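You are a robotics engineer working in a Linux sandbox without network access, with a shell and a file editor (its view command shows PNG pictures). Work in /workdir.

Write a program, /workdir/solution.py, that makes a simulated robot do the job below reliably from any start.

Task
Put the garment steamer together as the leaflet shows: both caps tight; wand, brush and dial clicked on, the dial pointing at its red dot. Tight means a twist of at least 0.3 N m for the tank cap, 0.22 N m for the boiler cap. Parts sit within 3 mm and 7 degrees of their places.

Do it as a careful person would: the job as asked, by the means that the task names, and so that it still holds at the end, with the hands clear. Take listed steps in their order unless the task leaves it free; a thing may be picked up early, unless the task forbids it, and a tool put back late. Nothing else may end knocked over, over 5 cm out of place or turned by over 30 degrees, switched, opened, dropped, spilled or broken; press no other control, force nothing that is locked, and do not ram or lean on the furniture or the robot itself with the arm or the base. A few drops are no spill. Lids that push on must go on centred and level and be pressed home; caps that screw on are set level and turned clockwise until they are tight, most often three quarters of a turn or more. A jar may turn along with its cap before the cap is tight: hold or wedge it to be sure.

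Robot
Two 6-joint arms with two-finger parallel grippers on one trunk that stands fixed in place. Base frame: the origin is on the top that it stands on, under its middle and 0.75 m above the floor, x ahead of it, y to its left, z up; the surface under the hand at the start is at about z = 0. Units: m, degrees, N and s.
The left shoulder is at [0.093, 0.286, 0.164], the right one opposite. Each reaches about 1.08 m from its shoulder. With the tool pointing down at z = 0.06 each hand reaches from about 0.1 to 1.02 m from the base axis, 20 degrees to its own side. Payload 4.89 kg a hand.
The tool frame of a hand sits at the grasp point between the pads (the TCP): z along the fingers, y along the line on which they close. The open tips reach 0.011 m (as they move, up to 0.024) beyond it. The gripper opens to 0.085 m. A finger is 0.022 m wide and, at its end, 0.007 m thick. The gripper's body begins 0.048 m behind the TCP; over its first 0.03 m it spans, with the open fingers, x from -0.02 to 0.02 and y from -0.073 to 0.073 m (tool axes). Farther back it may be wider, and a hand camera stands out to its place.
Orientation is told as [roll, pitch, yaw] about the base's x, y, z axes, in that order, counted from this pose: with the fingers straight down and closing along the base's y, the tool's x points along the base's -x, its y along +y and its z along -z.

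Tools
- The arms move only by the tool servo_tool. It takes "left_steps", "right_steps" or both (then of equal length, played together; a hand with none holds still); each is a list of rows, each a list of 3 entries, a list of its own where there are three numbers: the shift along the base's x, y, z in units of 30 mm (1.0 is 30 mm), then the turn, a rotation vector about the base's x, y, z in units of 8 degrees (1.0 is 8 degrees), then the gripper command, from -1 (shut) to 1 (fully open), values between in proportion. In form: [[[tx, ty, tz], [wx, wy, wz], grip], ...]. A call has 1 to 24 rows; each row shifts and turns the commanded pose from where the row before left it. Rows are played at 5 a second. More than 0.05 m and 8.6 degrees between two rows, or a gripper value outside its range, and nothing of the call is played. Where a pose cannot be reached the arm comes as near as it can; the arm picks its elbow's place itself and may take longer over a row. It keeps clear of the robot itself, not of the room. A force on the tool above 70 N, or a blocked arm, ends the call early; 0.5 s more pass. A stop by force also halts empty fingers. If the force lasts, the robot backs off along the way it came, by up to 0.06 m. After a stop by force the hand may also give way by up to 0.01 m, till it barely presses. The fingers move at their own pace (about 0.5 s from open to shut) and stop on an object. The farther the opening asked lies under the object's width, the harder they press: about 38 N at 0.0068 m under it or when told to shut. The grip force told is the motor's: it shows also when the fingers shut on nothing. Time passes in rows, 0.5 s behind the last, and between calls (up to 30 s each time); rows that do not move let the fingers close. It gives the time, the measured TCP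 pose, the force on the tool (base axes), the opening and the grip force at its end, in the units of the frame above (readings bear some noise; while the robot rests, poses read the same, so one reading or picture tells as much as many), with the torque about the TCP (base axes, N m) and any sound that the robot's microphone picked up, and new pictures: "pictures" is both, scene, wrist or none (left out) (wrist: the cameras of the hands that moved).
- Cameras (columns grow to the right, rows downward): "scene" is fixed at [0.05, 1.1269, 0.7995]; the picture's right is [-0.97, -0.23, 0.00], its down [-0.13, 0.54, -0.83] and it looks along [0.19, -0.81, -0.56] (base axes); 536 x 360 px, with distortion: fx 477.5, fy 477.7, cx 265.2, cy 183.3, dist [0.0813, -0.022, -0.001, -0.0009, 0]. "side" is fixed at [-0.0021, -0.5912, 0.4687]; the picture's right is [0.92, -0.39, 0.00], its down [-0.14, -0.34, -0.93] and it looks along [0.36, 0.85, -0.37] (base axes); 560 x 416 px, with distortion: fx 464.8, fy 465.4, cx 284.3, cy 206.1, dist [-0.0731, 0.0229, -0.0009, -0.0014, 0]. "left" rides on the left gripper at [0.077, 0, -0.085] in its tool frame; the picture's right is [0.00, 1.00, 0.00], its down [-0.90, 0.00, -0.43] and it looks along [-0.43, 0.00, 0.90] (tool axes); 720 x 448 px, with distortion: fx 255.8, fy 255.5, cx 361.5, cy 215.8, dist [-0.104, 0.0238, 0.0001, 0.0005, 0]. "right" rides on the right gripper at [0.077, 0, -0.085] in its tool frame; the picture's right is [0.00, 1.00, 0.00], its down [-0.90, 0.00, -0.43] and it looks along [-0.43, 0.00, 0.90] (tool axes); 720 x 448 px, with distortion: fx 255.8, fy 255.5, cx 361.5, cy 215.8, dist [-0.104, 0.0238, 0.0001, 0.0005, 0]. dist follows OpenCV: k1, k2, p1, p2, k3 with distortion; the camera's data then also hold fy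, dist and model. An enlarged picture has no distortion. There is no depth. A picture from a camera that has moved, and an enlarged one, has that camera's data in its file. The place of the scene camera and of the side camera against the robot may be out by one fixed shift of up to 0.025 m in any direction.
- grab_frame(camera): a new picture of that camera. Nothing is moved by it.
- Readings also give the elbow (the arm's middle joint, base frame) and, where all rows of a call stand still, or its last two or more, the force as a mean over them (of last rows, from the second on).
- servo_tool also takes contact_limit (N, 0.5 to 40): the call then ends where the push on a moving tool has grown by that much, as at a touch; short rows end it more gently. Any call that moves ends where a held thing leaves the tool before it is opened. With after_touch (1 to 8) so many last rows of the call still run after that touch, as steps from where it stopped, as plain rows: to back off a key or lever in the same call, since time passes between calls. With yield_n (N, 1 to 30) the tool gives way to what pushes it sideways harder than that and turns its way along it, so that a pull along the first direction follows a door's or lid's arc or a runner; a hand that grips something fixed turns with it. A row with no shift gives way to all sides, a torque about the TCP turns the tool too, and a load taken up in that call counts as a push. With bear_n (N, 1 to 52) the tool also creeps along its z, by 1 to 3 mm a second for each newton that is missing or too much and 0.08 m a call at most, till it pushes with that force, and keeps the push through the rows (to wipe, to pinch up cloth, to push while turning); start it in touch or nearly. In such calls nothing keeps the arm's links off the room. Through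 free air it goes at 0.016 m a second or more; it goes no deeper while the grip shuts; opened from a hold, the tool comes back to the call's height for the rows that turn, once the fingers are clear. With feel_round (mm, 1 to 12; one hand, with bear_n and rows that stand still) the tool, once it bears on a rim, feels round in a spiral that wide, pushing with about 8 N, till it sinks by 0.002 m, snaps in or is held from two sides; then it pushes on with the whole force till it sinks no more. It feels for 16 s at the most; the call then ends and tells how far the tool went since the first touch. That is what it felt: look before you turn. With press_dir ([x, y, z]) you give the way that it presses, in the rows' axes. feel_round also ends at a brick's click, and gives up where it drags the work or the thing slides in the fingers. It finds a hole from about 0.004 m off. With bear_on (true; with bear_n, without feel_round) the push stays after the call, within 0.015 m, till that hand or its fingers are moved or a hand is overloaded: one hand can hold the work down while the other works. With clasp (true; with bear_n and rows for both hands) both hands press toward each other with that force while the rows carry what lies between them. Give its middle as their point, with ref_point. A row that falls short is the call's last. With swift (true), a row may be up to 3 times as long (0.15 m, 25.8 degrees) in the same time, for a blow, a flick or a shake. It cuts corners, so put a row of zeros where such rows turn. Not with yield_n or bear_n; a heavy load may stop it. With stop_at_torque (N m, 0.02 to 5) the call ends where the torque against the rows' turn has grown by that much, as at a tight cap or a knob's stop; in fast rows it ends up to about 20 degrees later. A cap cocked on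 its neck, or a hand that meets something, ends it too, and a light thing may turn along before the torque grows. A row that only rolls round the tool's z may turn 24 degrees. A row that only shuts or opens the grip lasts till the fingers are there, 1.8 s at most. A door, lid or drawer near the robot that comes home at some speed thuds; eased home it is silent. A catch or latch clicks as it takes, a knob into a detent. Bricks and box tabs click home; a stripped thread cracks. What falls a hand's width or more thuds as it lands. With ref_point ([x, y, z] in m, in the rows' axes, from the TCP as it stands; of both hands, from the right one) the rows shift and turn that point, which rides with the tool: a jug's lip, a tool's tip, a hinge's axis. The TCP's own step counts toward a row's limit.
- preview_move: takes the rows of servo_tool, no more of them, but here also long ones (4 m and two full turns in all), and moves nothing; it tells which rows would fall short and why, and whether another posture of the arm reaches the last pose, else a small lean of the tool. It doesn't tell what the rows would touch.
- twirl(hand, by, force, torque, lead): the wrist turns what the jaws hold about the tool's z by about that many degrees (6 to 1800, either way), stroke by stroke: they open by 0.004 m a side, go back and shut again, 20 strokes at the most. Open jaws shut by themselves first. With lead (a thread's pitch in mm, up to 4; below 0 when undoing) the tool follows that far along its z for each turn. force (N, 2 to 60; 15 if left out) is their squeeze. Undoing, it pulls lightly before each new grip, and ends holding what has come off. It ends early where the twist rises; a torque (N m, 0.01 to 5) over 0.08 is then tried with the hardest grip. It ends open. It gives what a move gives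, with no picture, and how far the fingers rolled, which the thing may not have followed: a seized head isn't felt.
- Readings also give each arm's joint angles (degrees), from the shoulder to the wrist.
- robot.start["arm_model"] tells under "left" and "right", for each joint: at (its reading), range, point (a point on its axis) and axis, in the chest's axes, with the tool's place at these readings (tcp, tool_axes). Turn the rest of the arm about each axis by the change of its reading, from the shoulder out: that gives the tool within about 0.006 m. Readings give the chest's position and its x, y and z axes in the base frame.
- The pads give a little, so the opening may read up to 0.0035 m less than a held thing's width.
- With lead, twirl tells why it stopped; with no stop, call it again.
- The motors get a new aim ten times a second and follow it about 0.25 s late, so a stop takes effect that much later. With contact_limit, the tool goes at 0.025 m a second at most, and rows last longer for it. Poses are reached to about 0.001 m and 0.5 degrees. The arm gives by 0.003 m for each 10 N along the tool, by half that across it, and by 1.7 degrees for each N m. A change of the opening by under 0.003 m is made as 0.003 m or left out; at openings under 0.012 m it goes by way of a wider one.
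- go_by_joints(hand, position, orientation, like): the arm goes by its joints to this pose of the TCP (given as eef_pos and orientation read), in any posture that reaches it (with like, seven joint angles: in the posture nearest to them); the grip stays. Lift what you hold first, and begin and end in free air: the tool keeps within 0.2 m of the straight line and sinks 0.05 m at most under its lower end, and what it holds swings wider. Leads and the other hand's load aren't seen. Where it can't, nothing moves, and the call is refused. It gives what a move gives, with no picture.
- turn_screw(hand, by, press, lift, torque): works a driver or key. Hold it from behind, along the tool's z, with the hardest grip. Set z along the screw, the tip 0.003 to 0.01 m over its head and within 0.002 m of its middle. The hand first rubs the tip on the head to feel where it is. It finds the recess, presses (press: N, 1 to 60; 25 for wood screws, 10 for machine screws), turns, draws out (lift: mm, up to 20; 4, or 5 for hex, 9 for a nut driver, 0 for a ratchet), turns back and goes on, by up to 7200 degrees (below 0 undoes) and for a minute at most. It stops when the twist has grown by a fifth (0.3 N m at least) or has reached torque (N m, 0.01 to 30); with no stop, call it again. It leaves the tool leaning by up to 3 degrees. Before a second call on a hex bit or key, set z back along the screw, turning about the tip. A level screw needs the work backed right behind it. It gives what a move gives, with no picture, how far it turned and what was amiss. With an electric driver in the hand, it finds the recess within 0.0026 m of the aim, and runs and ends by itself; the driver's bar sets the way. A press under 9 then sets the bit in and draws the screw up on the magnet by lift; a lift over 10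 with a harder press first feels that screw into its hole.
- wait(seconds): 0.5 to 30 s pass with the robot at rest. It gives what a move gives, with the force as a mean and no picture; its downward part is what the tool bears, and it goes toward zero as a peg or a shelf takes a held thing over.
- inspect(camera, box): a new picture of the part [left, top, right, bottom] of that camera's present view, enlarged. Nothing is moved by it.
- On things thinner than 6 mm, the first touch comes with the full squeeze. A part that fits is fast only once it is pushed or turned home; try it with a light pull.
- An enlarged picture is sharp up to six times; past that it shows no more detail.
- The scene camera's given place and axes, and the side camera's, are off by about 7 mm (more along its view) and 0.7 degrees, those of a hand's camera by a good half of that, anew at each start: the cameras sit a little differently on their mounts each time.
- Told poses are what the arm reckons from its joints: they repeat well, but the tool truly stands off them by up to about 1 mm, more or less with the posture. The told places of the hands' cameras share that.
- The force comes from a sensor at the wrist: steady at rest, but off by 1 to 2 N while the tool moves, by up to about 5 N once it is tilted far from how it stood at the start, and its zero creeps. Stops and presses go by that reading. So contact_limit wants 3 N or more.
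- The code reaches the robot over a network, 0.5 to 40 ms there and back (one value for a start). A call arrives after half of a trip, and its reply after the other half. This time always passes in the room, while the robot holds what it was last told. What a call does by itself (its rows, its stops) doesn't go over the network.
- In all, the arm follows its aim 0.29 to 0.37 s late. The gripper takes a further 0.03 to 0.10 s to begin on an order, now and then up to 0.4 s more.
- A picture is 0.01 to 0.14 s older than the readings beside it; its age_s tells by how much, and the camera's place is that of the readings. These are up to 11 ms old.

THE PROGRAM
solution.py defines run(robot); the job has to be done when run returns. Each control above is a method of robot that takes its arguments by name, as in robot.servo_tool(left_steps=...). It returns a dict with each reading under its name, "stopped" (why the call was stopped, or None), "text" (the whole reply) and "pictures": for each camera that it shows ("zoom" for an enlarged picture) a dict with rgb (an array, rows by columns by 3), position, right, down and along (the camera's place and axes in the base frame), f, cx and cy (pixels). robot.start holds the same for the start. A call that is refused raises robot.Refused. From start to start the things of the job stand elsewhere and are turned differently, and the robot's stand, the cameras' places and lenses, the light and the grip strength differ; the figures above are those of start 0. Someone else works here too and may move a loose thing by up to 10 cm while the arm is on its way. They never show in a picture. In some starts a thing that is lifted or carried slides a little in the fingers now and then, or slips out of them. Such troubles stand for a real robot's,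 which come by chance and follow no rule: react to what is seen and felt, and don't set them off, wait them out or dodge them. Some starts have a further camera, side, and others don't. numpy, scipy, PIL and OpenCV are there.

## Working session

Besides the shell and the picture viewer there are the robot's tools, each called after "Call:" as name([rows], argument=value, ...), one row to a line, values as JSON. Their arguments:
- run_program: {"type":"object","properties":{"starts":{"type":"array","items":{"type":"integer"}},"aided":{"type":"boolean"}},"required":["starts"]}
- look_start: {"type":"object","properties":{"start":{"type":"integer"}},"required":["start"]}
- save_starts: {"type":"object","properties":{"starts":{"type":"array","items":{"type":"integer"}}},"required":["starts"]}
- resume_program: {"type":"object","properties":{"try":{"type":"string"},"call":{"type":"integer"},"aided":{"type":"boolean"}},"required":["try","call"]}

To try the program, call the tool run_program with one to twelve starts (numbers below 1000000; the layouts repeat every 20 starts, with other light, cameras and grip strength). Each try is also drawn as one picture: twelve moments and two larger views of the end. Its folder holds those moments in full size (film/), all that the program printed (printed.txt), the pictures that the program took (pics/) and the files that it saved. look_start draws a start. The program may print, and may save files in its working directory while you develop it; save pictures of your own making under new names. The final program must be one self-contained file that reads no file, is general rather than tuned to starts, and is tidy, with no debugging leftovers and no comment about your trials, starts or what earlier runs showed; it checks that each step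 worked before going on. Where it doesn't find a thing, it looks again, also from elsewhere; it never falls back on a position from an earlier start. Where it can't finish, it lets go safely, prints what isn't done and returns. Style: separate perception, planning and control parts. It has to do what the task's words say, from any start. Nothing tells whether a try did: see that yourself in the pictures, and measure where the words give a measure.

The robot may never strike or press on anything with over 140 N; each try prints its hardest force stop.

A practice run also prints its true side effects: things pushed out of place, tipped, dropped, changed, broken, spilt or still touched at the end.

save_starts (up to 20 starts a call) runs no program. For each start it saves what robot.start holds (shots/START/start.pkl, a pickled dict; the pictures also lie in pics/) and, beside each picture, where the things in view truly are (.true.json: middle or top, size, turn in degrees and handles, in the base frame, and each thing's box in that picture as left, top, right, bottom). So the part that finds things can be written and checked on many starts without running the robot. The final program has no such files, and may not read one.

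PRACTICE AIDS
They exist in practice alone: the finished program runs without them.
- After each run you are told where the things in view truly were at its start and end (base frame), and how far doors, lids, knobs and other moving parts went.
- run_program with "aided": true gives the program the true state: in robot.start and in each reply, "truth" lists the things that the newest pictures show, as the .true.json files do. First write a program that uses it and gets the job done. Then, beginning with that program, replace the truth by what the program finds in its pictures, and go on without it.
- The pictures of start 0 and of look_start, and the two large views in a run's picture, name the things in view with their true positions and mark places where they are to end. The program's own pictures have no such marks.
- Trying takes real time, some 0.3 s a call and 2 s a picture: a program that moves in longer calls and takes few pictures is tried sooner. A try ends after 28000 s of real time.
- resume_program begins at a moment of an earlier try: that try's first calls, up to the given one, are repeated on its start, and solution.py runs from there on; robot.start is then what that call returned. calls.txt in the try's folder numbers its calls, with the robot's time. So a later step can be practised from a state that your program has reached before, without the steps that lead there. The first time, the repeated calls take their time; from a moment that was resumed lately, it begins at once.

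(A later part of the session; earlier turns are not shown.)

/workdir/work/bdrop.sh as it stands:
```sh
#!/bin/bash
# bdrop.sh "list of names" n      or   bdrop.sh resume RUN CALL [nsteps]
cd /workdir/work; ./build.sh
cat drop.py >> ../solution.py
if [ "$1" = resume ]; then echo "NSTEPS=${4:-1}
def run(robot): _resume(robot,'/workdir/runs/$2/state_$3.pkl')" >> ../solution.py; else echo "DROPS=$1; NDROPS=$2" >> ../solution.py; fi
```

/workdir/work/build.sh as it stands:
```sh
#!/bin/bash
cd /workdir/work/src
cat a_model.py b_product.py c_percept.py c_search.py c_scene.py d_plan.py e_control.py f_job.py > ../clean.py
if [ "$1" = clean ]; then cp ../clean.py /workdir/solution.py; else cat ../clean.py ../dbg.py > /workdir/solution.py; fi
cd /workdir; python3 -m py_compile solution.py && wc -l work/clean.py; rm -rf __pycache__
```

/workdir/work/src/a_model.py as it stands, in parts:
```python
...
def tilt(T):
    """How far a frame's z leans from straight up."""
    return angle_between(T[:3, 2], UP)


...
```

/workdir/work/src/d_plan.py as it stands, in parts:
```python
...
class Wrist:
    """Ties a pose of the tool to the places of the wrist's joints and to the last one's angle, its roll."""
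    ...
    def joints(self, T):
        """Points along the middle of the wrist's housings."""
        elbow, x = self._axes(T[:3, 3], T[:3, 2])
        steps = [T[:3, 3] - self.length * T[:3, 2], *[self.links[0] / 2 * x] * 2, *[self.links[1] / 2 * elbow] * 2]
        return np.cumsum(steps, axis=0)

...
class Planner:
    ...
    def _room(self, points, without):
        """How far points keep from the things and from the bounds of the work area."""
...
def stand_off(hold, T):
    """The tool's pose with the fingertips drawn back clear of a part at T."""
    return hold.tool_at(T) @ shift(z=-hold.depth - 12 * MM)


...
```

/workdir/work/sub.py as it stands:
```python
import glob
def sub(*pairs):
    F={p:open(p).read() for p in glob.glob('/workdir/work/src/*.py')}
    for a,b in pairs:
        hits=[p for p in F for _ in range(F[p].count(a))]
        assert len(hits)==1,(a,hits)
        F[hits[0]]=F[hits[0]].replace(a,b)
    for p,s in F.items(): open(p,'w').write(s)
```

```bash
cd /workdir/work/src; cat f_job.py; cat ../dbg.py ../drop.py
```

```text
# ------------------------------------------------------------------------------------------------
# The job
# ------------------------------------------------------------------------------------------------

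# Places of the TCP (x, y, yaw) from which the bench is looked over: first the middle, then further out.
STATIONS = ([(0.3, 0.26, 0), (0.4, 0.26, 0), (0.4, 0.08, 0), (0.3, 0.08, 0), (0.3, -0.1, 0), (0.4, -0.1, 0)],
            [(0.4, -0.1, 90), (0.2, -0.1, 90), (0.42, 0.08, 180), (0.25, 0.08, 180), (0.2, 0.26, -90), (0.38, 0.26, -90)])
STATION_HEIGHT = 0.28
ATTEMPTS = 6


class Job:
    def __init__(self, robot):
        self.arm, self.idle_arm = Arm(robot, "right"), Arm(robot, "left")
        self.camera = Camera(robot, self.arm)
        self.scene = Scene()
        self.planner = Planner(self.scene, self.arm.wrist)
        self.calibrated = False

    # Getting about and looking

    def make_room(self):
        """Swings the idle arm round to the back, away from the bench."""
        self.arm.move(shift(0.33, 0, 0.3) @ DOWN)
        for pan, reach in ((15, 0.33), (65, 0.33), (115, 0.33), (165, 0.42)):
            self.idle_arm.move(self.idle_arm.wrist.swung(pan, reach, 0.36))

    def go(self, goal):
        for waypoint in self.planner.route(self.arm.aim, goal, self.arm.gap):
            self.arm.move(waypoint, 30 * MM if self.scene.load else 48 * MM)
            self.check_grip()

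    def view(self, points=None):
        return self.camera.view(points, self.scene.load)

    def look(self, points, azimuth, back=0.02, height=0.13):
        """A view of the points from above, with the camera `back` from them towards `azimuth`."""
        top = np.r_[points.mean(0)[:2], points[:, 2].max()]
        self.go(self.planner.vantage(top, azimuth, back, height, self.arm.gap))
        return self.view(points)

    def survey(self, wanted):
        """Looks the bench over and notes where the things are, until the wanted one is among them."""
        views = []
        for stations in STATIONS:
            for x, y, yaw in stations:
                self.go(self.planner.clear_above(shift(x, y, STATION_HEIGHT) @ turn(z=yaw) @ DOWN, self.arm.gap))
                views.append(self.view())
            if wanted is BASE and not self.scene.find_base(views):
                continue
            if not self.calibrated:
                self.calibrate(views)
            self.scene.find_parts(views, wanted)
            if wanted in self.scene.poses:
                return
        raise Trouble(f"the {wanted.name} is nowhere to be seen")

    def calibrate(self, views):
        """Learns how the camera sits on the hand, from views of the base from four sides."""
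        middle = apply(self.scene.poses[BASE], np.array([0, 0, 0.05]))
        around = []
        for azimuth in (120, 210, 300, 20):
            self.go(self.planner.vantage(middle, azimuth, 0.03, 0.2, self.arm.gap))
            around.append(self.view())
        mount = self.scene.calibrate(views + around)
        if mount is None:
            raise Trouble("the base did not stay in its place")
        self.camera.mount, self.calibrated = mount, True

    def locate(self, part):
        """Measures a part from above, after a new search if it has moved. Returns the view."""
        for _ in range(3):
            if part not in self.scene.poses:
                self.survey(part)
            hold, T = self.planner.hold(part, self.arm.pose), self.scene.poses[part]
            view = self.look(part.shape.box(T, 10 * MM), heading((hold.tool_at(T) if hold else self.arm.pose)[:, 0]))
            if self.scene.confirm(part, [view]):
                return view
        raise Trouble("it is not where it seemed to be")

    def find_front(self, part, overhead):
        """Tells front from back by the marks, with a look from the side if they face that way."""
        self.scene.face(part, overhead)
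        sides = [self.scene.poses[part] @ turn(z=angle) for angle in (0, 180)]
        for T in sorted(sides, key=lambda T: T[0, :3] @ part.marks.normal):
            if part not in self.scene.faced:
                spots = apply(T, np.array(part.marks.spots) * MM)
                region = np.r_[spots - 0.02, spots + 0.02]
                self.scene.face(part, self.look(region, heading(T[:3, :3] @ part.marks.normal), 0.11, 0.11))
        if part not in self.scene.faced:
            raise Trouble("its front cannot be told from its back")

    # Handling

    def take(self, part):
        """Finds a part and closes the fingers on it."""
        scene, arm = self.scene, self.arm
        overhead = self.locate(part)
        if part.marks and (tilt(scene.poses[part]) < LEAN or not part.stands):
            self.find_front(part, overhead)
        hold = self.planner.hold(part, arm.pose, functools.partial(unevenness, overhead))
        if hold is None:
            raise Trouble("it cannot be reached")
        arm.set_opening(hold.grip.open_gap)
        self.go(stand_off(hold, scene.poses[part]))
        if not scene.confirm(part, [overhead, self.view(part.shape.box(scene.poses[part], 6 * MM))]):
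            raise Trouble("it has moved")
        T = scene.poses[part]
        goal = hold.tool_at(T)
        if arm.probe(goal, 6, 5 * MM) and np.linalg.norm((goal - arm.pose)[:3, 3]) > hold.depth / 4:
            self.planner.blocked.append(goal)
            raise Trouble("the fingers met something")
        # The tips reach further as they close; if that may be onto a tray's rim, the arm gets time to give.
        stages = 5 if gripper(hold.grip.held_gap).lowest(goal) < Planner.RIM - MM else 1
        for opening in np.linspace(arm.opening, (hold.grip.width - hold.grip.squeeze) * MM, stages + 1)[1:]:
            arm.set_opening(opening)
        # The pads centre and square the part; along them it stays as it stood.
        error = inv(arm.pose) @ goal
        hold.pose = shift(error[0, 3], 0, error[2, 3]) @ turn(y=rotation_vector(error)[1]) @ hold.pose
        scene.origins.setdefault(part, scene.poses.pop(part))
        scene.load = hold
        self.check_grip()
        if hold.grip.soft and T[2, 3] < Planner.RIM:
            self.check_free(T)

    def check_grip(self):
        load, arm = self.scene.load, self.arm
        if load and not (arm.gripping and load.grip.held_gap - 4 * MM < arm.gap < (load.grip.width + 4) * MM):
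            self.scene.lose_load()
            raise Trouble("it is not properly in the fingers")

    def check_free(self, T):
        """A soft part that does not give in the fingers, even when lifted a little, is stuck and is left at T."""
        arm, grip = self.arm, self.scene.load.grip
        if arm.gap > grip.held_gap + 8 * MM:
            arm.lift(6 * MM)
            if arm.gap > grip.held_gap + 8 * MM:
                arm.lift(-6 * MM)
                self.release(T)
                raise Trouble("it is stuck fast where it lies")

    def check_load(self):
        """Looks how the load sits in the fingers. One that has nearly slid out is to be taken anew."""
        load = self.scene.load
        view = self.view(load.part.shape.box(self.arm.pose @ shift(z=6 * MM) @ load.pose, 8 * MM))
        self.scene.measure_load(view, self.arm.gap)
        if load.rest is None and load.depth < 4 * MM:
            load.rest = np.eye(4)
            raise Trouble("it has slid too far in the fingers")

    def lift_off(self):
        """Lifts the load clear; one that is clicked on askew is pulled off."""
        load = self.scene.load
        clicked_on = load.part.clicks and self.scene.engaged(load.part, self.arm.pose @ load.pose)
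        if self.arm.probe(raised(self.arm.aim, 0.025), 30 if clicked_on else 10, 5 * MM):
            raise Trouble("it is caught on something")
        self.check_grip()

    def set_down(self):
        """Puts the load down on a free, level place, the way up that its hold says."""
        load, arm = self.scene.load, self.arm
        landing = self.planner.landing(load, arm.pose @ load.pose)
        self.lift_off()
        self.go(raised(load.tool_at(landing), 0.02))
        self.check_load()
        self.go(raised(load.tool_at(landing), 0.012))
        arm.probe(raised(load.tool_at(landing), -8 * MM), 4, 3 * MM)
        self.release(raised(landing, max((arm.pose @ load.pose - landing)[2, 3] - 2 * MM, 0)))

    def release(self, T):
        """Opens the fingers from the load, which is left at T, and draws the hand back."""
        load, arm = self.scene.load, self.arm
        self.scene.load, self.scene.poses[load.part] = None, T
        arm.set_opening(max(arm.opening, load.grip.open_gap))
        arm.move(arm.aim @ shift(z=-load.depth - 14 * MM), 15 * MM)

    def back_off(self):
        """Brings the hand into free air after trouble. A part that is caught is left where it is."""
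        scene, arm = self.scene, self.arm
        if scene.load and not arm.gripping:
            scene.lose_load()
        if scene.load and scene.load.grip.soft and arm.slipped:
            scene.load.rest = np.eye(4)
        if arm.gripping and not scene.load:
            arm.set_opening(min(arm.gap + 10 * MM, FULL_GAP))
        if arm.probe(arm.aim @ shift(z=-0.04), 10, 5 * MM) and scene.load:
            self.release(arm.pose @ scene.load.pose)

    # Fitting

    def site(self, part):
        """Points round the place where a part meets its host."""
        reach = part.shape.high[:2].max() + 20 * MM
        corners = np.array(list(itertools.product((-reach, reach), (-reach, reach), (part.entry * MM,))))
        return apply(self.scene.seat(part), corners)

    def load_is_down(self):
        """Whether the load has gone into its place as far as it does before it is fastened."""
        load = self.scene.load
        return self.arm.clicked or self.scene.misfit(load.part, self.arm.pose @ load.pose)[1] < load.part.loose + 2.5

    def insert(self, part):
        """Carries the load over its host, lines it up by sight and lowers it until it rests."""
        scene, arm = self.scene, self.arm
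        self.lift_off()
        arm.clicked = False

        def above_seat(height):
            return scene.load.tool_at(scene.seat(part) @ shift(z=height * MM) @ spin)

        for _ in range(3):
            spin = self.planner.spin(arm.pose)
            overhead = self.look(self.site(part), heading(above_seat(0)[:, 0]), 0)
            self.check_load()
            if scene.confirm_host(part.host, [overhead]):
                break
            self.survey(BASE)
        for _ in range(3):
            self.go(above_seat(part.entry + 10))
            self.check_load()
            if not scene.confirm_host(part.host, [overhead, self.view(self.site(part))]):
                raise Trouble(f"the {part.host.name} is not where it was")
            for height in (part.entry + 3, -4):
                if arm.probe(above_seat(height), 10 if part.clicks else 5, 3 * MM):
                    break
            if not self.load_is_down():
                self.check_grip()
                arm.feel_in(12)
            way_out = max(above_seat(part.entry + 10)[2, 3] - arm.aim[2, 3], 0)
            if self.load_is_down() or arm.probe(raised(arm.aim, way_out), 8, 3 * MM):
                return
            overhead = self.view(self.site(part))
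        scene.load.rest = np.eye(4)
        raise Trouble("it does not go on")

    def screw_on(self, part, fresh):
        """Screws the held cap on with the wrist in line with it; tells whether it came tight."""
        load, arm = self.scene.load, self.arm
        foot = (arm.pose @ load.pose)[:3, 3]
        grip_height = part.grip.tips[2] * MM + tip_reach(part.grip.held_gap)
        square = arm.wrist.pose(foot + grip_height * UP, -UP, arm.wrist.roll(arm.pose))
        if np.linalg.norm((square - arm.pose)[:2, 3]) > MM or tilt(arm.pose) < 179:
            shut = arm.opening
            arm.set_opening(part.grip.open_gap)
            arm.move(square, 3 * MM)
            arm.set_opening(shut)
            load.pose = inv(arm.pose) @ shift(*foot)
        if fresh:
            arm.start_thread(min(300, Wrist.RANGE - arm.wrist.roll(arm.pose)))
        tight = arm.tighten(part.twist + 0.15, part.pitch)
        self.release(self.scene.seat(part))
        return tight

    def click_on(self, part):
        """Pushes the held part home, with the shut fingers if need be; tells whether it clicked."""
        arm = self.arm
        if not arm.clicked:
            arm.probe(raised(arm.aim, -14 * MM), 17, 2 * MM)
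        self.release(self.scene.seat(part))
        if not arm.clicked and tilt(arm.pose) > 165:
            above = arm.aim
            arm.set_opening(0)
            arm.probe(raised(above, -25 * MM), 30, 2 * MM)
            arm.move(above, 10 * MM)
            arm.set_opening(part.grip.open_gap)
        return arm.clicked

    def looks_home(self, part):
        """Checks by sight that a part is in its place; a second look from elsewhere settles a doubt."""
        region = np.r_[self.site(part), part.shape.box(self.scene.seat(part), 10 * MM)]
        first = self.view(region)
        if self.scene.confirm_seated(part, [first]):
            return True
        self.scene.poses.setdefault(part, self.scene.seat(part))
        return self.scene.confirm_seated(part, [first, self.look(region, heading(self.arm.pose[:, 0]) + 90, 0.07)])

    def install(self, part):
        """Fits one part and checks it by sight; raises Trouble if this attempt fails."""
        scene = self.scene
        for _ in range(4):
            if not scene.load:
                self.take(part)
            if scene.load.rest is None:
                break
            self.set_down()
        else:
            raise Trouble("it does not stay upright")
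        fresh = not scene.aligned(part, self.arm.pose @ scene.load.pose)
        if fresh:
            self.insert(part)
        if part.twist:
            fast = self.screw_on(part, fresh)
        elif part.clicks:
            fast = self.click_on(part)
        else:
            fast = True
            self.release(scene.seat(part))
        if not (self.looks_home(part) and fast):
            raise Trouble("it is not home")
        scene.fitted.append(part)
        self.arm.clicked = False

    def persist(self, step, thing):
        for _ in range(ATTEMPTS):
            try:
                return step(thing)
            except Trouble as trouble:
                print(f"{thing.name}: {trouble}")
                with contextlib.suppress(Trouble):
                    self.back_off()
        raise Trouble(f"gave up on the {thing.name}")

    def run(self):
        self.make_room()
        self.persist(self.survey, BASE)
        for part in STEPS:
            self.persist(self.install, part)
            print(f"{part.name}: fitted")

    def withdraw(self):
        """Leaves the hand empty and clear of the things."""
        with contextlib.suppress(Trouble):
            if self.scene.load:
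                self.scene.load.rest = np.eye(4) if self.scene.load.rest is None else self.scene.load.rest
                self.set_down()
        with contextlib.suppress(Trouble):
            if self.scene.load:
                self.arm.probe(raised(self.arm.aim, -self.arm.aim[2, 3]), 4)
                self.release(self.arm.pose @ self.scene.load.pose)
            self.arm.lift(0.05)


def run(robot):
    job = Job(robot)
    try:
        job.run()
    except Trouble as trouble:
        print(f"Stopped: {trouble}")
    job.withdraw()
    left = [part.name for part in STEPS if part not in job.scene.fitted]
    print(f"Not done: {', '.join(left)}" if left else "The steamer is put together.")


# ---- practice-only logging ----
import pickle as _pk, time as _time, traceback as _tb
_LOG = open("log.txt", "w", buffering=1)
_S = dict(t=0, truth={}, n=0, calls=0)
_NAME = {'base': 'steamer base', 'dial': 'steam dial', 'filter': 'filter cartridge', 'wand': 'steam wand', 'brush': 'fabric brush'}
def _log(*a): print("%6.1f #%d" % (_S['t'], _S['calls']), *a, file=_LOG)
def _d(T): return '(%.1f %.1f %.1f yaw %.1f tilt %.1f)' % (*(T[:3, 3] * 1e3), heading(T[:, 0]), angle_between(T[:3, 2], UP))
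def _true(th):
    t = _S['truth'].get(_NAME.get(th.name, th.name))
    return '' if not t else 'TRUE %s yaw %s tilt %s z %s' % (t['centre'], t['yaw'], t['tilt'], t['foot_top_z'])
class _Proxy:
    def __init__(s, r): s._r = r; s.start = r.start; s.Refused = r.Refused
    def __getattr__(s, name):
        def call(**kw):
            r = getattr(s._r, name)(**kw); _S['calls'] += 1
            _S['t'] = r.get('t', _S['t'])
            if 'truth' in r and name == 'inspect': _S['truth'] = {t['name']: t for t in r['truth']}
            if name in ('servo_tool', 'twirl') and 'left_steps' not in kw:
                extra = ' | '.join(l[:110] for l in r['text'].split('\n') if l and not l.startswith(('left_', 'right_', 'chest', 't:', 'right joints', 'truth')))
                opt = {k: v for k, v in kw.items() if k != 'right_steps'}
                _log('    .', name[:5], len(kw.get('right_steps', [])), opt or '', np.round(np.array(r['right_eef_pos']) * 1e3, 1).tolist(), r['right_orientation'], 'F', r['right_ft_force'], 'Tz', r['right_wrist_torque'][2], 'gap', round(r['right_finger_gap'] * 1e3, 1), r['right_gripper_force'], extra)
            return r
        return call
def _overlay(name, shape, T, v, others):
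    im = v.rgb[:, :, ::-1].copy(); m = EdgeMatch(v, shape, T, others)
    if len(m.points) > 3:
        m.measure(T, 0.35 * MM)
        for u, g in zip(v.pixels(m.world), m.support().max(1)): cv2.circle(im, tuple(np.round(u * 16).astype(int).tolist()), 16, (0, int(255 * g), int(255 * (1 - g))), -1, cv2.LINE_AA, 4)
    _S['n'] += 1; cv2.imwrite('o%03d_%s.jpg' % (_S['n'], name.replace(' ', '_')), im); return _S['n']
def _slim(v):
    return dict(png=cv2.imencode('.jpg', v.rgb, [1, 97])[1], pose=v.pose, focal=v.focal, centre=v.centre, tool=v.hand[0][1], gap=_S['job'].arm.gap, held=[(next(p.name for p in STEPS if p.shape is sh), T) for sh, T in v.hand[1:]])
def _wrap(cls, name, after):
    f = getattr(cls, name)
    def g(self, *a, **k):
        before = dict(self.poses) if cls is Scene else None
        load = self.load.pose if cls is Scene and self.load else None
        r = f(self, *a, **k); after(self, r, before, load, *a); return r
    setattr(cls, name, g)
def _confirm(s, r, before, load, th, views, *a):
    _pk.dump(dict(views=[_slim(v) for v in views], poses={t.name: T for t, T in before.items()}, fitted=[t.name for t in s.fitted]), open('c%03d.pkl' % (_S['n'] + 1), 'wb'))
    T = s.poses.get(th, before[th]); n = _overlay(th.name, th.shape, T, views[-1], s.bodies(th))
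    _log('confirm', th.name, r, _d(T), [round(float(agreement(th.shape, T, [v], s.bodies(th))), 2) for v in views], 'o%d' % n, _true(th), np.round(s.misfit(th, T), 1).tolist() if th.host in s.poses and th in s.poses and s.misfit(th, T)[0] < 10 else '')
def _load(s, r, before, load, view, gap):
    p = s.load.part; tool = view.hand[0][1]; T = tool @ np.diag([1, min(1, gap / (s.load.grip.width * MM)) if s.load.grip.soft else 1, 1, 1]) @ s.load.pose
    b = copy.copy(view); b.hand = view.hand[:1]
    n = _overlay('held ' + p.name, p.shape, T, b, []); e = s.load.pose @ inv(load)
    _log('load', p.name, round(float(agreement(p.shape, T, [b], [])), 2), 'moved', np.round((s.load.pose - load)[:3, 3] * 1e3, 1).tolist(), 'rot', rotation_vector(e).round(1).tolist(), 'depth %.1f' % (s.load.depth * 1e3), _d(tool @ s.load.pose), 'o%d' % n, _true(p))
def _parts(s, r, before, load, views, *a):
    _S['n'] += 1; _pk.dump(dict(views=[_slim(v) for v in views], poses={t.name: T for t, T in before.items()}, fitted=[t.name for t in s.fitted]), open('survey%03d.pkl' % _S['n'], 'wb'))
    _log('survey', _S['n'], 'missing:', [p.name for p in STEPS if p not in s.poses])
    for p in STEPS:
        if p in s.poses and s.poses[p] is not before.get(p): _log('  found', p.name, _d(s.poses[p]), round(float(s._judge(p, s.poses[p], views)[0]), 2))
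def _host(s, r, before, load, th, views):
    _pk.dump(dict(views=[_slim(v) for v in views], poses={t.name: T for t, T in before.items()}, fitted=[t.name for t in s.fitted]), open('c%03d.pkl' % (_S['n'] + 1), 'wb'))
    W, o = assembly(len(s.fitted)), s.bodies(BASE, *s.fitted); n = _overlay('host', W, s.poses[BASE], views[-1], o)
    _log('host', th.name, r, _d(s.poses[th]), [round(float(agreement(W, s.poses[BASE], [v], o)), 2) for v in views], 'o%d' % n, _true(th))
_wrap(Scene, 'confirm_host', _host); _wrap(Scene, 'confirm', _confirm); _wrap(Scene, 'measure_load', _load); _wrap(Scene, 'find_parts', _parts)
_wrap(Scene, 'calibrate', lambda s, r, *a: _log('calibrate', _d(s.poses[BASE]), None if r is None else ((r[:3, 3] * 1e3).round(1).tolist(), Rotation.from_matrix(r[:3, :3]).as_rotvec(degrees=True).round(2).tolist())))
_wrap(Scene, 'find_base', lambda s, r, *a: _log('find_base', r, _d(s.poses[BASE]) if r else ''))
_wrap(Scene, 'face', lambda s, r, b, l, p, v: _log('face', p.name, p in s.faced, _d(s.poses[p]), round(float(mark_contrast(p, s.poses[p], v, s.bodies(p))), 2)))
_measure = measure; _S['m'] = []
def measure(*a, **k):
    r = _measure(*a, **k); _S['m'] = _S['m'][-8:] + [r]; return r
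_init = Job.__init__
def _job_init(self, robot): _init(self, robot); _S['job'] = self
Job.__init__ = _job_init
_print = print
def print(*a, **k):
    if 'file' in k: return _print(*a, **k)
    _log('>>>', *a)
    if not str(a[0]).endswith(': fitted'): _print('%.0fs #%d' % (_S['t'], _S['calls']), *a)
_run = run
def run(robot):
    try: _run(_Proxy(robot))
    except Exception: _log(_tb.format_exc()); raise

# ---- practice-only: drop parts on the way ----
_go = Job.go
def _state(job):
    s = job.scene
    _pk.dump(dict(poses={t.name: T for t, T in s.poses.items()}, origins={t.name: T for t, T in s.origins.items()}, fitted=[t.name for t in s.fitted], faced=[t.name for t in s.faced], mount=job.camera.mount, start={k: v for k, v in job.arm.robot.start.items() if k != 'truth'}, opening=job.arm.opening), open('state_%d.pkl' % _S['calls'], 'wb'))
def go(self, goal):
    if 'rng' not in _S:
        _S['rng'] = np.random.default_rng(int(self.arm.robot.start['pictures']['right']['rgb'].sum()))
        _S['drops'] = [str(n) for n in _S['rng'].choice(DROPS, NDROPS, replace=False)]
    load = self.scene.load
    if load and load.part.name in _S['drops']:
        _S['drops'].remove(load.part.name)
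        way = self.planner.route(self.arm.aim, goal, self.arm.gap)
        a = self.arm.aim
        if np.linalg.norm((way[0] - a)[:2, 3]) < 0.003: a = way.pop(0); self.arm.move(a)
        self.arm.move(self.arm.wrist.between(a, way[0], [_S['rng'].uniform(.1, 1)])[0])
        shut = self.arm.opening
        self.arm.set_opening((load.grip.width + 3) * MM); self.arm.set_opening(shut)
        _state(self); print('DROPPED', load.part.name, _d(self.arm.pose @ load.pose))
        self.check_grip()
    return _go(self, goal)
Job.go = go
_hold = Planner.hold
def hold(self, part, *a):
    t = _time.time(); h = _hold(self, part, *a); T = self.scene.poses[part]
    if h is None or h.grip is not part.grip: _log('hold', part.name, _d(T), None if h is None else ('lean %.0f rest %s depth %.0f' % (180 - tilt(h.tool_at(T)), None if h.rest is None else round(tilt(h.rest)), h.depth / MM)), '%.0fs' % (_time.time() - t))
    return h
Planner.hold = hold
def _resume(robot, f):
    d = _pk.load(open(f, 'rb')); TH = {t.name: t for t in (BASE, *STEPS)}; P = _Proxy(robot); P.start = d['start']
    job = Job(P); s = job.scene; job.arm._read(robot.start); job.arm.opening = d['opening']
    s.poses = {TH[n]: T for n, T in d['poses'].items()}; s.origins = {TH[n]: T for n, T in d['origins'].items()}
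    s.fitted = [TH[n] for n in d['fitted']]; job.camera.mount = d['mount']; job.calibrated = True; _S['rng'] = 0; _S['drops'] = []
    try:
        for part in STEPS[len(s.fitted):][:NSTEPS]: job.persist(job.install, part); _print(part.name, 'fitted')
    except Trouble as t: print('Stopped', t)
    except Exception: _log(_tb.format_exc()); raise
    job.withdraw()
```

```bash
cd /workdir; cp -r work/src work/src_v5; ls runs/029_start103/state* runs/029_start105/state* runs/029_start106/state* runs/029_start101/state*; work/bdrop.sh resume 029_start103 41
```

```text
runs/029_start101/state_283.pkl
runs/029_start101/state_41.pkl
runs/029_start103/state_41.pkl
runs/029_start105/state_41.pkl
runs/029_start106/state_203.pkl
runs/029_start106/state_68.pkl
1656 work/clean.py
```

Call:
resume_program(try="029_start103", call=41, aided=true)

```text
start 103: the program ran to its end; ended at 217 s after 92 calls; force stops 0; side effects: none; picture: runs/030_start103/film.png
truly, at the start (base frame, m): steamer base middle [0.204, 0.108, 0.036], turned 23.0 degrees; limescale trap middle [0.245, 0.328, 0.032], turned -90.0 degrees; seal ring middle [0.224, -0.094, 0.008], turned -176.0 degrees; water tank middle [0.415, 0.3, 0.045], turned -90.0 degrees; filter cartridge middle [0.33, 0.326, 0.039], turned -90.0 degrees; boiler cap middle [0.291, -0.052, 0.022], turned -17.0 degrees; steam dial middle [0.211, 0.282, 0.012], turned -140.0 degrees; tank cap middle [0.285, 0.28, 0.02], turned -90.0 degrees; steam wand middle [0.433, -0.088, 0.072], turned -94.0 degrees; fabric brush middle [0.364, -0.083, 0.013], turned -94.0 degrees; front flap middle [0.57, 0.533, 0.295], turned to 0.0 degrees (shut 0.0, open 90.0); front flap middle [0.572, 0.537, 0.211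], turned to 0.0 degrees (shut 0.0, open 90.0); front flap middle [0.575, 0.523, 0.379], turned to 0.0 degrees (shut 0.0, open 90.0); front flap middle [0.578, 0.54, 0.127], turned to 0.0 degrees (shut 0.0, open 90.0); steamer leaflet middle [0.69, 0.108, 0.3], turned -90.0 degrees; front flap middle [0.569, 0.506, 0.462], turned to 0.0 degrees (shut 0.0, open 90.0)
truly, at the end (base frame, m): steamer base middle [0.204, 0.108, 0.036], turned 23.0 degrees; limescale trap middle [0.447, 0.097, 0.028], turned -72.0 degrees; seal ring middle [0.224, -0.094, 0.008], turned -176.0 degrees; water tank middle [0.415, 0.3, 0.045], turned -90.0 degrees; filter cartridge middle [0.33, 0.326, 0.039], turned -90.0 degrees; boiler cap middle [0.291, -0.052, 0.022], turned -17.0 degrees; steam dial middle [0.211, 0.282, 0.012], turned -140.0 degrees; tank cap middle [0.285, 0.28, 0.02], turned -90.0 degrees; steam wand middle [0.433, -0.088, 0.072], turned -94.0 degrees; fabric brush middle [0.364, -0.083, 0.013], turned -94.0 degrees; front flap middle [0.579, 0.165, 0.127], turned to 0.0 degrees (shut 0.0, open 90.0); front flap middle [0.573, 0.166, 0.043], turned to 0.0 degrees (shut 0.0, open 90.0); wand tray middle [0.333, -0.081, 0.011], turned -94.0 degrees; tank tray middle [0.325, 0.3, 0.012], turned -90.0 degrees; steamer leaflet middle [0.69, 0.108, 0.3], turned -90.0 degrees; ribbon middle [0.661, -0.075, 0.001], its own corners [[0.726, -0.046, 0.001], [0.725, -0.097, 0.001], [0.72, -0.115, 0.001], [0.728, -0.064, 0.001]], 100% lying open
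truly, parts that move: front flap turns from 0 (shut) to 90 (open) degrees: 0 at the start, 0 to 0 on the way, 0 at the end; front flap turns from 0 (shut) to 90 (open) degrees: 0 at the start, 0 to 0 on the way, 0 at the end; front flap turns from 0 (shut) to 90 (open) degrees: 0 at the start, 0 to 0 on the way, 0 at the end; front flap turns from 0 (shut) to 90 (open) degrees: 0 at the start, 0 to 0 on the way, 0 at the end; front flap turns from 0 (shut) to 90 (open) degrees: 0 at the start, 0 to 0 on the way, 0 at the end; front flap turns from 0 (shut) to 90 (open) degrees: 0 at the start, 0 to 0 on the way, 0 at the end; front flap turns from 0 (shut) to 90 (open) degrees: 0 at the start, 0 to 0 on the way, 0 at the end; dust flap turns from 0 (shut) to 60 (open) degrees: 0 at the start, 0 to 0 on the way, 0 at the end
164s #53 limescale trap: there is no free way
171s #59 limescale trap: there is no free way
179s #65 limescale trap: there is no free way
186s #70 limescale trap: there is no free way
192s #75 limescale trap: there is no free way
199s #80 limescale trap: there is no free way
203s #81 Stopped gave up on the limescale trap
```

```bash
cd /workdir; cut -c1-220 runs/030_start103/log.txt | head -40
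```

```text
  70.9 #1     . servo 4  [190.6, 231.5, 280.4] [0.0, 0.0, -168.2] F [0.3, 0.1, -0.6] Tz 0.0 gap 5.7 0.0 
  76.4 #2     . servo 24  [299.2, 259.0, 280.5] [-0.1, 0.1, -0.1] F [0.4, 0.1, -0.1] Tz 0.01 gap 5.7 0.0 
  77.9 #4     . servo 4  [399.1, 258.9, 279.9] [0.0, 0.2, 0.0] F [0.2, 0.0, -0.2] Tz 0.01 gap 5.7 0.1 
  79.7 #6     . servo 5  [399.3, 78.8, 280.3] [0.0, -0.1, 0.1] F [-0.3, 0.6, 0.0] Tz 0.01 gap 5.7 0.1 
  81.1 #8     . servo 4  [300.0, 79.6, 280.1] [-0.1, 0.0, 0.1] F [0.5, -0.2, -0.2] Tz 0.02 gap 5.7 0.1 
  82.8 #10     . servo 5  [299.1, -99.7, 279.8] [0.1, 0.2, -0.1] F [0.5, 0.2, 0.2] Tz 0.03 gap 5.7 0.1 
  84.3 #12     . servo 4  [400.1, -100.6, 280.3] [-0.1, 0.3, -0.1] F [-0.1, 0.2, -0.5] Tz 0.01 gap 5.7 0.0 
  84.3 #13 survey 1 missing: []
  84.3 #13   found limescale trap (198.8 224.5 8.5 yaw -5.0 tilt 83.0) 0.59
  84.3 #13 hold limescale trap (198.8 224.5 8.5 yaw -5.0 tilt 83.0) lean 2 rest 83 depth 26 2s
 108.3 #14     . servo 9  [227.7, 222.3, 280.3] [-0.2, -0.1, -4.8] F [0.3, 0.1, -0.3] Tz 0.03 gap 5.7 0.1 
 110.1 #15     . servo 6  [227.9, 222.1, 84.9] [-0.1, 0.0, -4.8] F [0.3, 0.2, 0.1] Tz 0.03 gap 5.7 0.0 
 110.1 #16 confirm limescale trap True (199.1 225.0 9.5 yaw -5.1 tilt 83.0) [0.59] o2 TRUE [0.172, 0.227, 0.012] yaw 82.0 tilt 82 z [-0.009, 0.032] 
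 110.1 #16 hold limescale trap (199.1 225.0 9.5 yaw -5.1 tilt 83.0) lean 16 rest 83 depth 26 2s
 113.5 #17     . servo 1  [228.0, 222.0, 85.2] [0.0, -0.1, -4.8] F [0.2, 0.3, 0.0] Tz 0.02 gap 24.8 0.1 
 114.6 #18     . servo 2  [156.5, 228.3, 85.4] [0.1, 15.9, -5.3] F [0.8, -0.1, 0.0] Tz 0.02 gap 24.8 0.0 
 115.4 #19     . servo 1  [156.8, 228.7, 67.1] [0.2, 16.0, -5.3] F [0.2, 0.0, 0.1] Tz 0.03 gap 24.8 0.0 
 115.4 #20 confirm limescale trap True (199.0 225.0 9.2 yaw -5.1 tilt 83.0) [0.59, 0.7] o3 TRUE [0.172, 0.227, 0.012] yaw 82.0 tilt 82 z [-0.009, 0.032] 
 117.9 #21     . servo 8 {'contact_limit': 6} [145.8, 229.7, 30.2] [0.1, 16.0, -5.3] F [0.7, 0.2, 0.5] Tz 0.03 gap 24.8 0.0 
 118.9 #22     . servo 1  [145.8, 229.7, 30.2] [0.2, 16.0, -5.3] F [0.6, 0.0, 0.9] Tz 0.03 gap 20.8 0.0 
 120.0 #23     . servo 1  [145.8, 229.7, 30.2] [0.2, 16.0, -5.3] F [0.7, 0.0, 0.5] Tz 0.04 gap 15.7 0.0 
 121.0 #24     . servo 1  [145.8, 229.7, 30.2] [0.1, 16.0, -5.3] F [0.7, 0.1, 0.7] Tz 0.03 gap 13.5 6.8 
 122.0 #25     . servo 1  [145.8, 229.7, 30.2] [0.2, 16.0, -5.3] F [0.5, -0.1, 0.9] Tz 0.02 gap 13.5 19.5 
 122.8 #26     . servo 1  [145.8, 229.7, 30.2] [0.2, 16.0, -5.3] F [0.8, 0.1, 1.0] Tz 0.04 gap 13.5 19.6 
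 127.1 #27     . servo 6 {'contact_limit': 10} [146.0, 229.9, 55.2] [0.2, 16.0, -5.3] F [0.3, -0.1, -0.1] Tz 0.0 gap 13.5 19.8 
 128.3 #28     . servo 2  [145.8, 229.6, 110.9] [0.2, 16.0, -5.3] F [0.4, 0.1, -0.2] Tz 0.01 gap 13.5 19.7 
 131.3 #29     . servo 12  [436.6, 123.4, 110.3] [-0.2, 15.7, -60.3] F [-0.2, 0.3, -0.1] Tz 0.01 gap 13.5 19.7 
 132.7 #30     . servo 4  [437.2, 122.7, 49.7] [0.2, 16.3, -60.1] F [0.0, 0.3, -0.1] Tz 0.05 gap 13.5 20.0 
 132.7 #31 load limescale trap 0.59 moved [-0.1, -0.0, -0.0] rot [0.0, 0.0, -0.0] depth 25.6 (463.8 76.4 28.4 yaw -61.7 tilt 82.7) o4 TRUE [0.451, 0.1, 0.031] yaw 29.0 tilt 82 z [0.011, 0.05]
 133.8 #32     . servo 1  [437.0, 122.9, 42.5] [0.1, 16.3, -60.1] F [0.7, 0.3, 0.2] Tz 0.08 gap 13.5 19.4 
 135.6 #33     . servo 7 {'contact_limit': 4} [437.1, 122.9, 30.1] [0.1, 16.3, -60.1] F [0.2, -0.2, 0.9] Tz 0.05 gap 13.5 19.9 stopped in row 6 (right hand): the force on the tool changed by as much as was asked; the com
 136.6 #34     . servo 1  [437.1, 122.9, 30.1] [0.1, 16.3, -60.1] F [0.2, 0.3, 0.4] Tz 0.04 gap 24.3 0.0 
 138.0 #35     . servo 4  [441.7, 112.9, 68.3] [0.1, 16.3, -60.1] F [-0.1, 0.4, -0.2] Tz 0.01 gap 24.3 0.0 
 138.0 #35 hold limescale trap (463.6 76.4 8.4 yaw -60.0 tilt 83.0) lean 29 rest None depth 14 1s
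 140.3 #36     . servo 1  [441.9, 113.2, 85.0] [0.2, 16.2, -60.1] F [-0.1, 0.6, 0.1] Tz 0.01 gap 24.3 0.0 
 145.6 #37     . servo 23  [420.3, 148.8, 84.5] [-0.2, -0.2, 120.3] F [0.1, 0.0, -0.7] Tz 0.0 gap 24.3 0.1 
 145.6 #38 confirm limescale trap True (463.6 76.8 7.4 yaw -59.3 tilt 83.0) [0.71] o5 TRUE [0.451, 0.1, 0.012] yaw 29.0 tilt 82 z [-0.008, 0.031] 
 145.6 #38 hold limescale trap (463.6 76.8 7.4 yaw -59.3 tilt 83.0) lean 29 rest None depth 14 1s
 148.7 #39     . servo 5  [423.9, 142.1, 84.8] [0.0, 28.7, 120.8] F [0.2, 0.3, -1.0] Tz -0.01 gap 24.3 0.0 
 149.6 #40     . servo 1  [423.6, 142.0, 50.0] [0.0, 28.8, 120.8] F [-0.4, 0.4, -0.5] Tz 0.02 gap 24.3 0.0 
```

View /workdir/runs/030_start103/film.png

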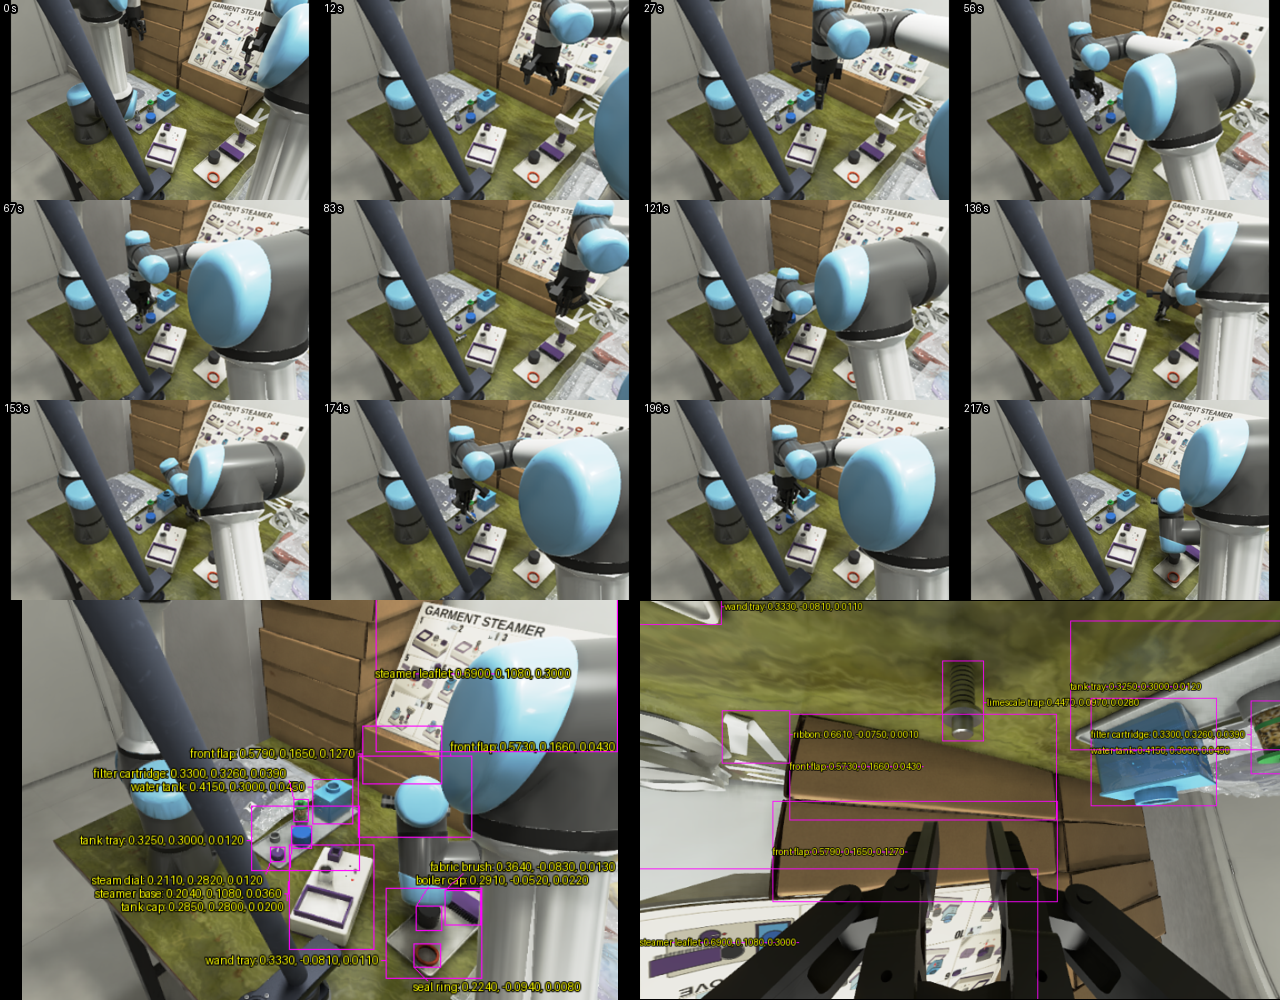

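```bash
cd /workdir; cut -c1-200 runs/030_start103/log.txt | sed -n 41,66p
```

```text
 149.6 #41 confirm limescale trap True (463.8 76.6 8.3 yaw -59.2 tilt 83.0) [0.67, 0.56] o6 TRUE [0.451, 0.1, 0.012] yaw 29.0 tilt 82 z [-0.008, 0.031] 
 151.6 #42     . servo 6 {'contact_limit': 6} [430.3, 131.4, 28.2] [0.0, 28.7, 120.8] F [0.3, 0.4, -0.4] Tz -0.01 gap 24.3 0.0 
 152.7 #43     . servo 1  [429.9, 130.8, 28.1] [0.0, 28.7, 120.8] F [0.1, 0.7, -0.9] Tz -0.01 gap 20.5 0.1 
 153.5 #44     . servo 1  [429.9, 130.8, 28.1] [0.0, 28.7, 120.8] F [0.3, 0.5, -0.7] Tz -0.02 gap 15.7 0.1 
 154.5 #45     . servo 1  [429.9, 130.8, 28.1] [0.0, 28.7, 120.8] F [0.2, 0.6, -0.7] Tz -0.01 gap 13.5 6.1 
 155.5 #46     . servo 1  [429.9, 130.8, 28.1] [0.0, 28.8, 120.8] F [0.4, 0.7, -0.8] Tz -0.03 gap 13.5 20.2 
 156.3 #47     . servo 1  [429.9, 130.8, 28.1] [0.0, 28.8, 120.8] F [0.2, 0.7, -1.0] Tz -0.02 gap 13.5 20.0 
 158.2 #48     . servo 6 {'contact_limit': 10} [430.6, 131.1, 53.3] [-0.1, 28.7, 120.8] F [0.4, 0.2, -1.5] Tz -0.05 gap 13.5 20.1 
 160.1 #49     . servo 5  [430.0, 130.9, 147.2] [0.0, 28.7, 120.8] F [0.2, 0.4, -0.9] Tz -0.03 gap 13.5 19.9 
 162.7 #50     . servo 10  [175.3, 204.5, 147.3] [-0.1, -0.1, 113.3] F [0.8, 0.4, -0.5] Tz 0.01 gap 13.5 19.6 
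 163.5 #51     . servo 1  [175.4, 203.8, 137.5] [-0.1, -0.1, 113.4] F [0.9, 0.2, -0.1] Tz 0.01 gap 13.5 20.1 
 163.5 #53 load limescale trap 0.63 moved [0.3, 0.5, 0.0] rot [-0.0, 0.0, -0.0] depth 13.6 (193.5 160.8 89.3 yaw -66.7 tilt 54.1) o7 TRUE [0.185, 0.181, 0.105] yaw 16.0 tilt 53 z [0.076, 0.134]
 163.5 #53 host base True (202.5 108.2 0.2 yaw 23.5 tilt 0.0) [0.81] o8 TRUE [0.204, 0.108, 0.036] yaw 23.0 tilt 0 z [0.0, 0.072]
 163.5 #53 >>> limescale trap: there is no free way
 166.8 #54     . servo 9 {'contact_limit': 10} [175.5, 203.7, 176.9] [-0.1, -0.1, 113.4] F [-0.2, 0.4, -0.9] Tz 0.01 gap 13.5 19.3 
 168.6 #55     . servo 6 {'contact_limit': 10} [175.7, 204.1, 201.9] [-0.1, -0.1, 113.4] F [0.6, 0.4, -0.9] Tz 0.0 gap 13.5 19.9 
 169.8 #56     . servo 2  [188.6, 208.9, 202.1] [-0.1, -0.1, 103.5] F [0.2, 0.0, -0.7] Tz 0.0 gap 13.5 20.2 
 171.2 #57     . servo 4  [188.0, 208.1, 137.4] [-0.1, -0.1, 103.6] F [0.6, -0.2, 0.0] Tz 0.03 gap 13.5 19.2 
 171.2 #59 load limescale trap 0.64 moved [-0.2, 0.2, 0.0] rot [-0.0, 0.0, -0.0] depth 13.6 (198.3 162.8 89.2 yaw -76.5 tilt 54.1) o9 TRUE [0.194, 0.185, 0.105] yaw 6.0 tilt 53 z [0.076, 0.134]
 171.2 #59 host base True (202.6 108.1 0.3 yaw 23.5 tilt 0.0) [0.83] o10 TRUE [0.204, 0.108, 0.036] yaw 23.0 tilt 0 z [0.0, 0.072]
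 171.2 #59 >>> limescale trap: there is no free way
 174.5 #60     . servo 9 {'contact_limit': 10} [188.1, 208.4, 177.0] [-0.1, -0.1, 103.5] F [0.4, 0.2, -1.0] Tz 0.0 gap 13.5 19.7 
 176.3 #61     . servo 6 {'contact_limit': 10} [188.1, 208.2, 201.9] [-0.1, -0.1, 103.5] F [0.6, 0.0, -1.1] Tz 0.0 gap 13.5 19.7 
 177.5 #62     . servo 2  [201.3, 210.8, 202.3] [-0.1, -0.1, 93.6] F [-0.2, -0.2, -0.5] Tz 0.0 gap 13.5 20.3 
 178.9 #63     . servo 4  [201.9, 210.1, 137.4] [-0.1, -0.1, 93.7] F [-0.1, -0.2, -0.3] Tz 0.03 gap 13.5 19.6 
 178.9 #65 load limescale trap 0.65 moved [0.5, 0.1, 0.0] rot [0.0, 0.0, -0.0] depth 13.6 (204.1 163.2 89.2 yaw -86.4 tilt 54.1) o11 TRUE [0.204, 0.186, 0.105] yaw -4.0 tilt 53 z [0.076, 0.134]
```

```bash
cd /workdir/work; python3 - <<'E'
from sub import sub
sub(("""            room = min(self._room(joints, None), joints[:, 2].min() - self.RIM, joints[:, 0].min() - self.TRUNK)
            least = min(least, room - Wrist.RADIUS)
""","""            least = min(least, min(self._room(joints, None), joints[:, 2].min() - self.RIM) - Wrist.RADIUS)
"""),
("""        near = stand_off(hold, T)
        least = np.inf
""","""        if tilt(tool) < 170 and self.wrist.joints(tool)[:, 0].min() < self.TRUNK + Wrist.RADIUS:
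            return -np.inf
        near, least = stand_off(hold, T), np.inf
"""))
E
cd /workdir; work/bdrop.sh resume 029_start103 41
```

```text
1656 work/clean.py
```

Call:
resume_program(try="029_start103", call=41)

```text
start 103: the program ran to its end; ended at 177 s after 64 calls; force stops 0; side effects: none; picture: runs/031_start103/film.png
truly, at the start (base frame, m): steamer base middle [0.204, 0.108, 0.036], turned 23.0 degrees; limescale trap middle [0.245, 0.328, 0.032], turned -90.0 degrees; seal ring middle [0.224, -0.094, 0.008], turned -176.0 degrees; water tank middle [0.415, 0.3, 0.045], turned -90.0 degrees; filter cartridge middle [0.33, 0.326, 0.039], turned -90.0 degrees; boiler cap middle [0.291, -0.052, 0.022], turned -17.0 degrees; steam dial middle [0.211, 0.282, 0.012], turned -140.0 degrees; tank cap middle [0.285, 0.28, 0.02], turned -90.0 degrees; steam wand middle [0.433, -0.088, 0.072], turned -94.0 degrees; fabric brush middle [0.364, -0.083, 0.013], turned -94.0 degrees; front flap middle [0.57, 0.533, 0.295], turned to 0.0 degrees (shut 0.0, open 90.0); front flap middle [0.572, 0.537, 0.211], turned to 0.0 degrees (shut 0.0, open 90.0); front flap middle [0.575, 0.523, 0.379], turned to 0.0 degrees (shut 0.0, open 90.0); front flap middle [0.578, 0.54, 0.127], turned to 0.0 degrees (shut 0.0, open 90.0); steamer leaflet middle [0.69, 0.108, 0.3], turned -90.0 degrees; front flap middle [0.569, 0.506, 0.462], turned to 0.0 degrees (shut 0.0, open 90.0)
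truly, at the end (base frame, m): steamer base middle [0.204, 0.108, 0.036], turned 23.0 degrees; limescale trap middle [0.207, 0.135, 0.06], turned 12.0 degrees; seal ring middle [0.224, -0.094, 0.008], turned -176.0 degrees; water tank middle [0.415, 0.3, 0.045], turned -90.0 degrees; filter cartridge middle [0.33, 0.326, 0.039], turned -90.0 degrees; boiler cap middle [0.291, -0.052, 0.022], turned -17.0 degrees; steam dial middle [0.211, 0.282, 0.012], turned -140.0 degrees; tank cap middle [0.285, 0.28, 0.02], turned -90.0 degrees; steam wand middle [0.433, -0.088, 0.072], turned -94.0 degrees; fabric brush middle [0.364, -0.083, 0.013], turned -94.0 degrees; wand tray middle [0.333, -0.081, 0.011], turned -94.0 degrees; tank tray middle [0.325, 0.3, 0.012], turned -90.0 degrees; front flap middle [0.579, 0.165, 0.127], turned to 0.0 degrees (shut 0.0, open 90.0); front flap middle [0.573, 0.166, 0.043], turned to 0.0 degrees (shut 0.0, open 90.0)
truly, parts that move: front flap turns from 0 (shut) to 90 (open) degrees: 0 at the start, 0 to 0 on the way, 0 at the end; front flap turns from 0 (shut) to 90 (open) degrees: 0 at the start, 0 to 0 on the way, 0 at the end; front flap turns from 0 (shut) to 90 (open) degrees: 0 at the start, 0 to 0 on the way, 0 at the end; front flap turns from 0 (shut) to 90 (open) degrees: 0 at the start, 0 to 0 on the way, 0 at the end; front flap turns from 0 (shut) to 90 (open) degrees: 0 at the start, 0 to 0 on the way, 0 at the end; front flap turns from 0 (shut) to 90 (open) degrees: 0 at the start, 0 to 0 on the way, 0 at the end; front flap turns from 0 (shut) to 90 (open) degrees: 0 at the start, 0 to 0 on the way, 0 at the end; front flap turns from 0 (shut) to 90 (open) degrees: 0 at the start, 0 to 0 on the way, 0 at the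 end
limescale trap fitted
```

```bash
cd /workdir; work/bdrop.sh resume 029_start105 41
```

```text
1656 work/clean.py
```

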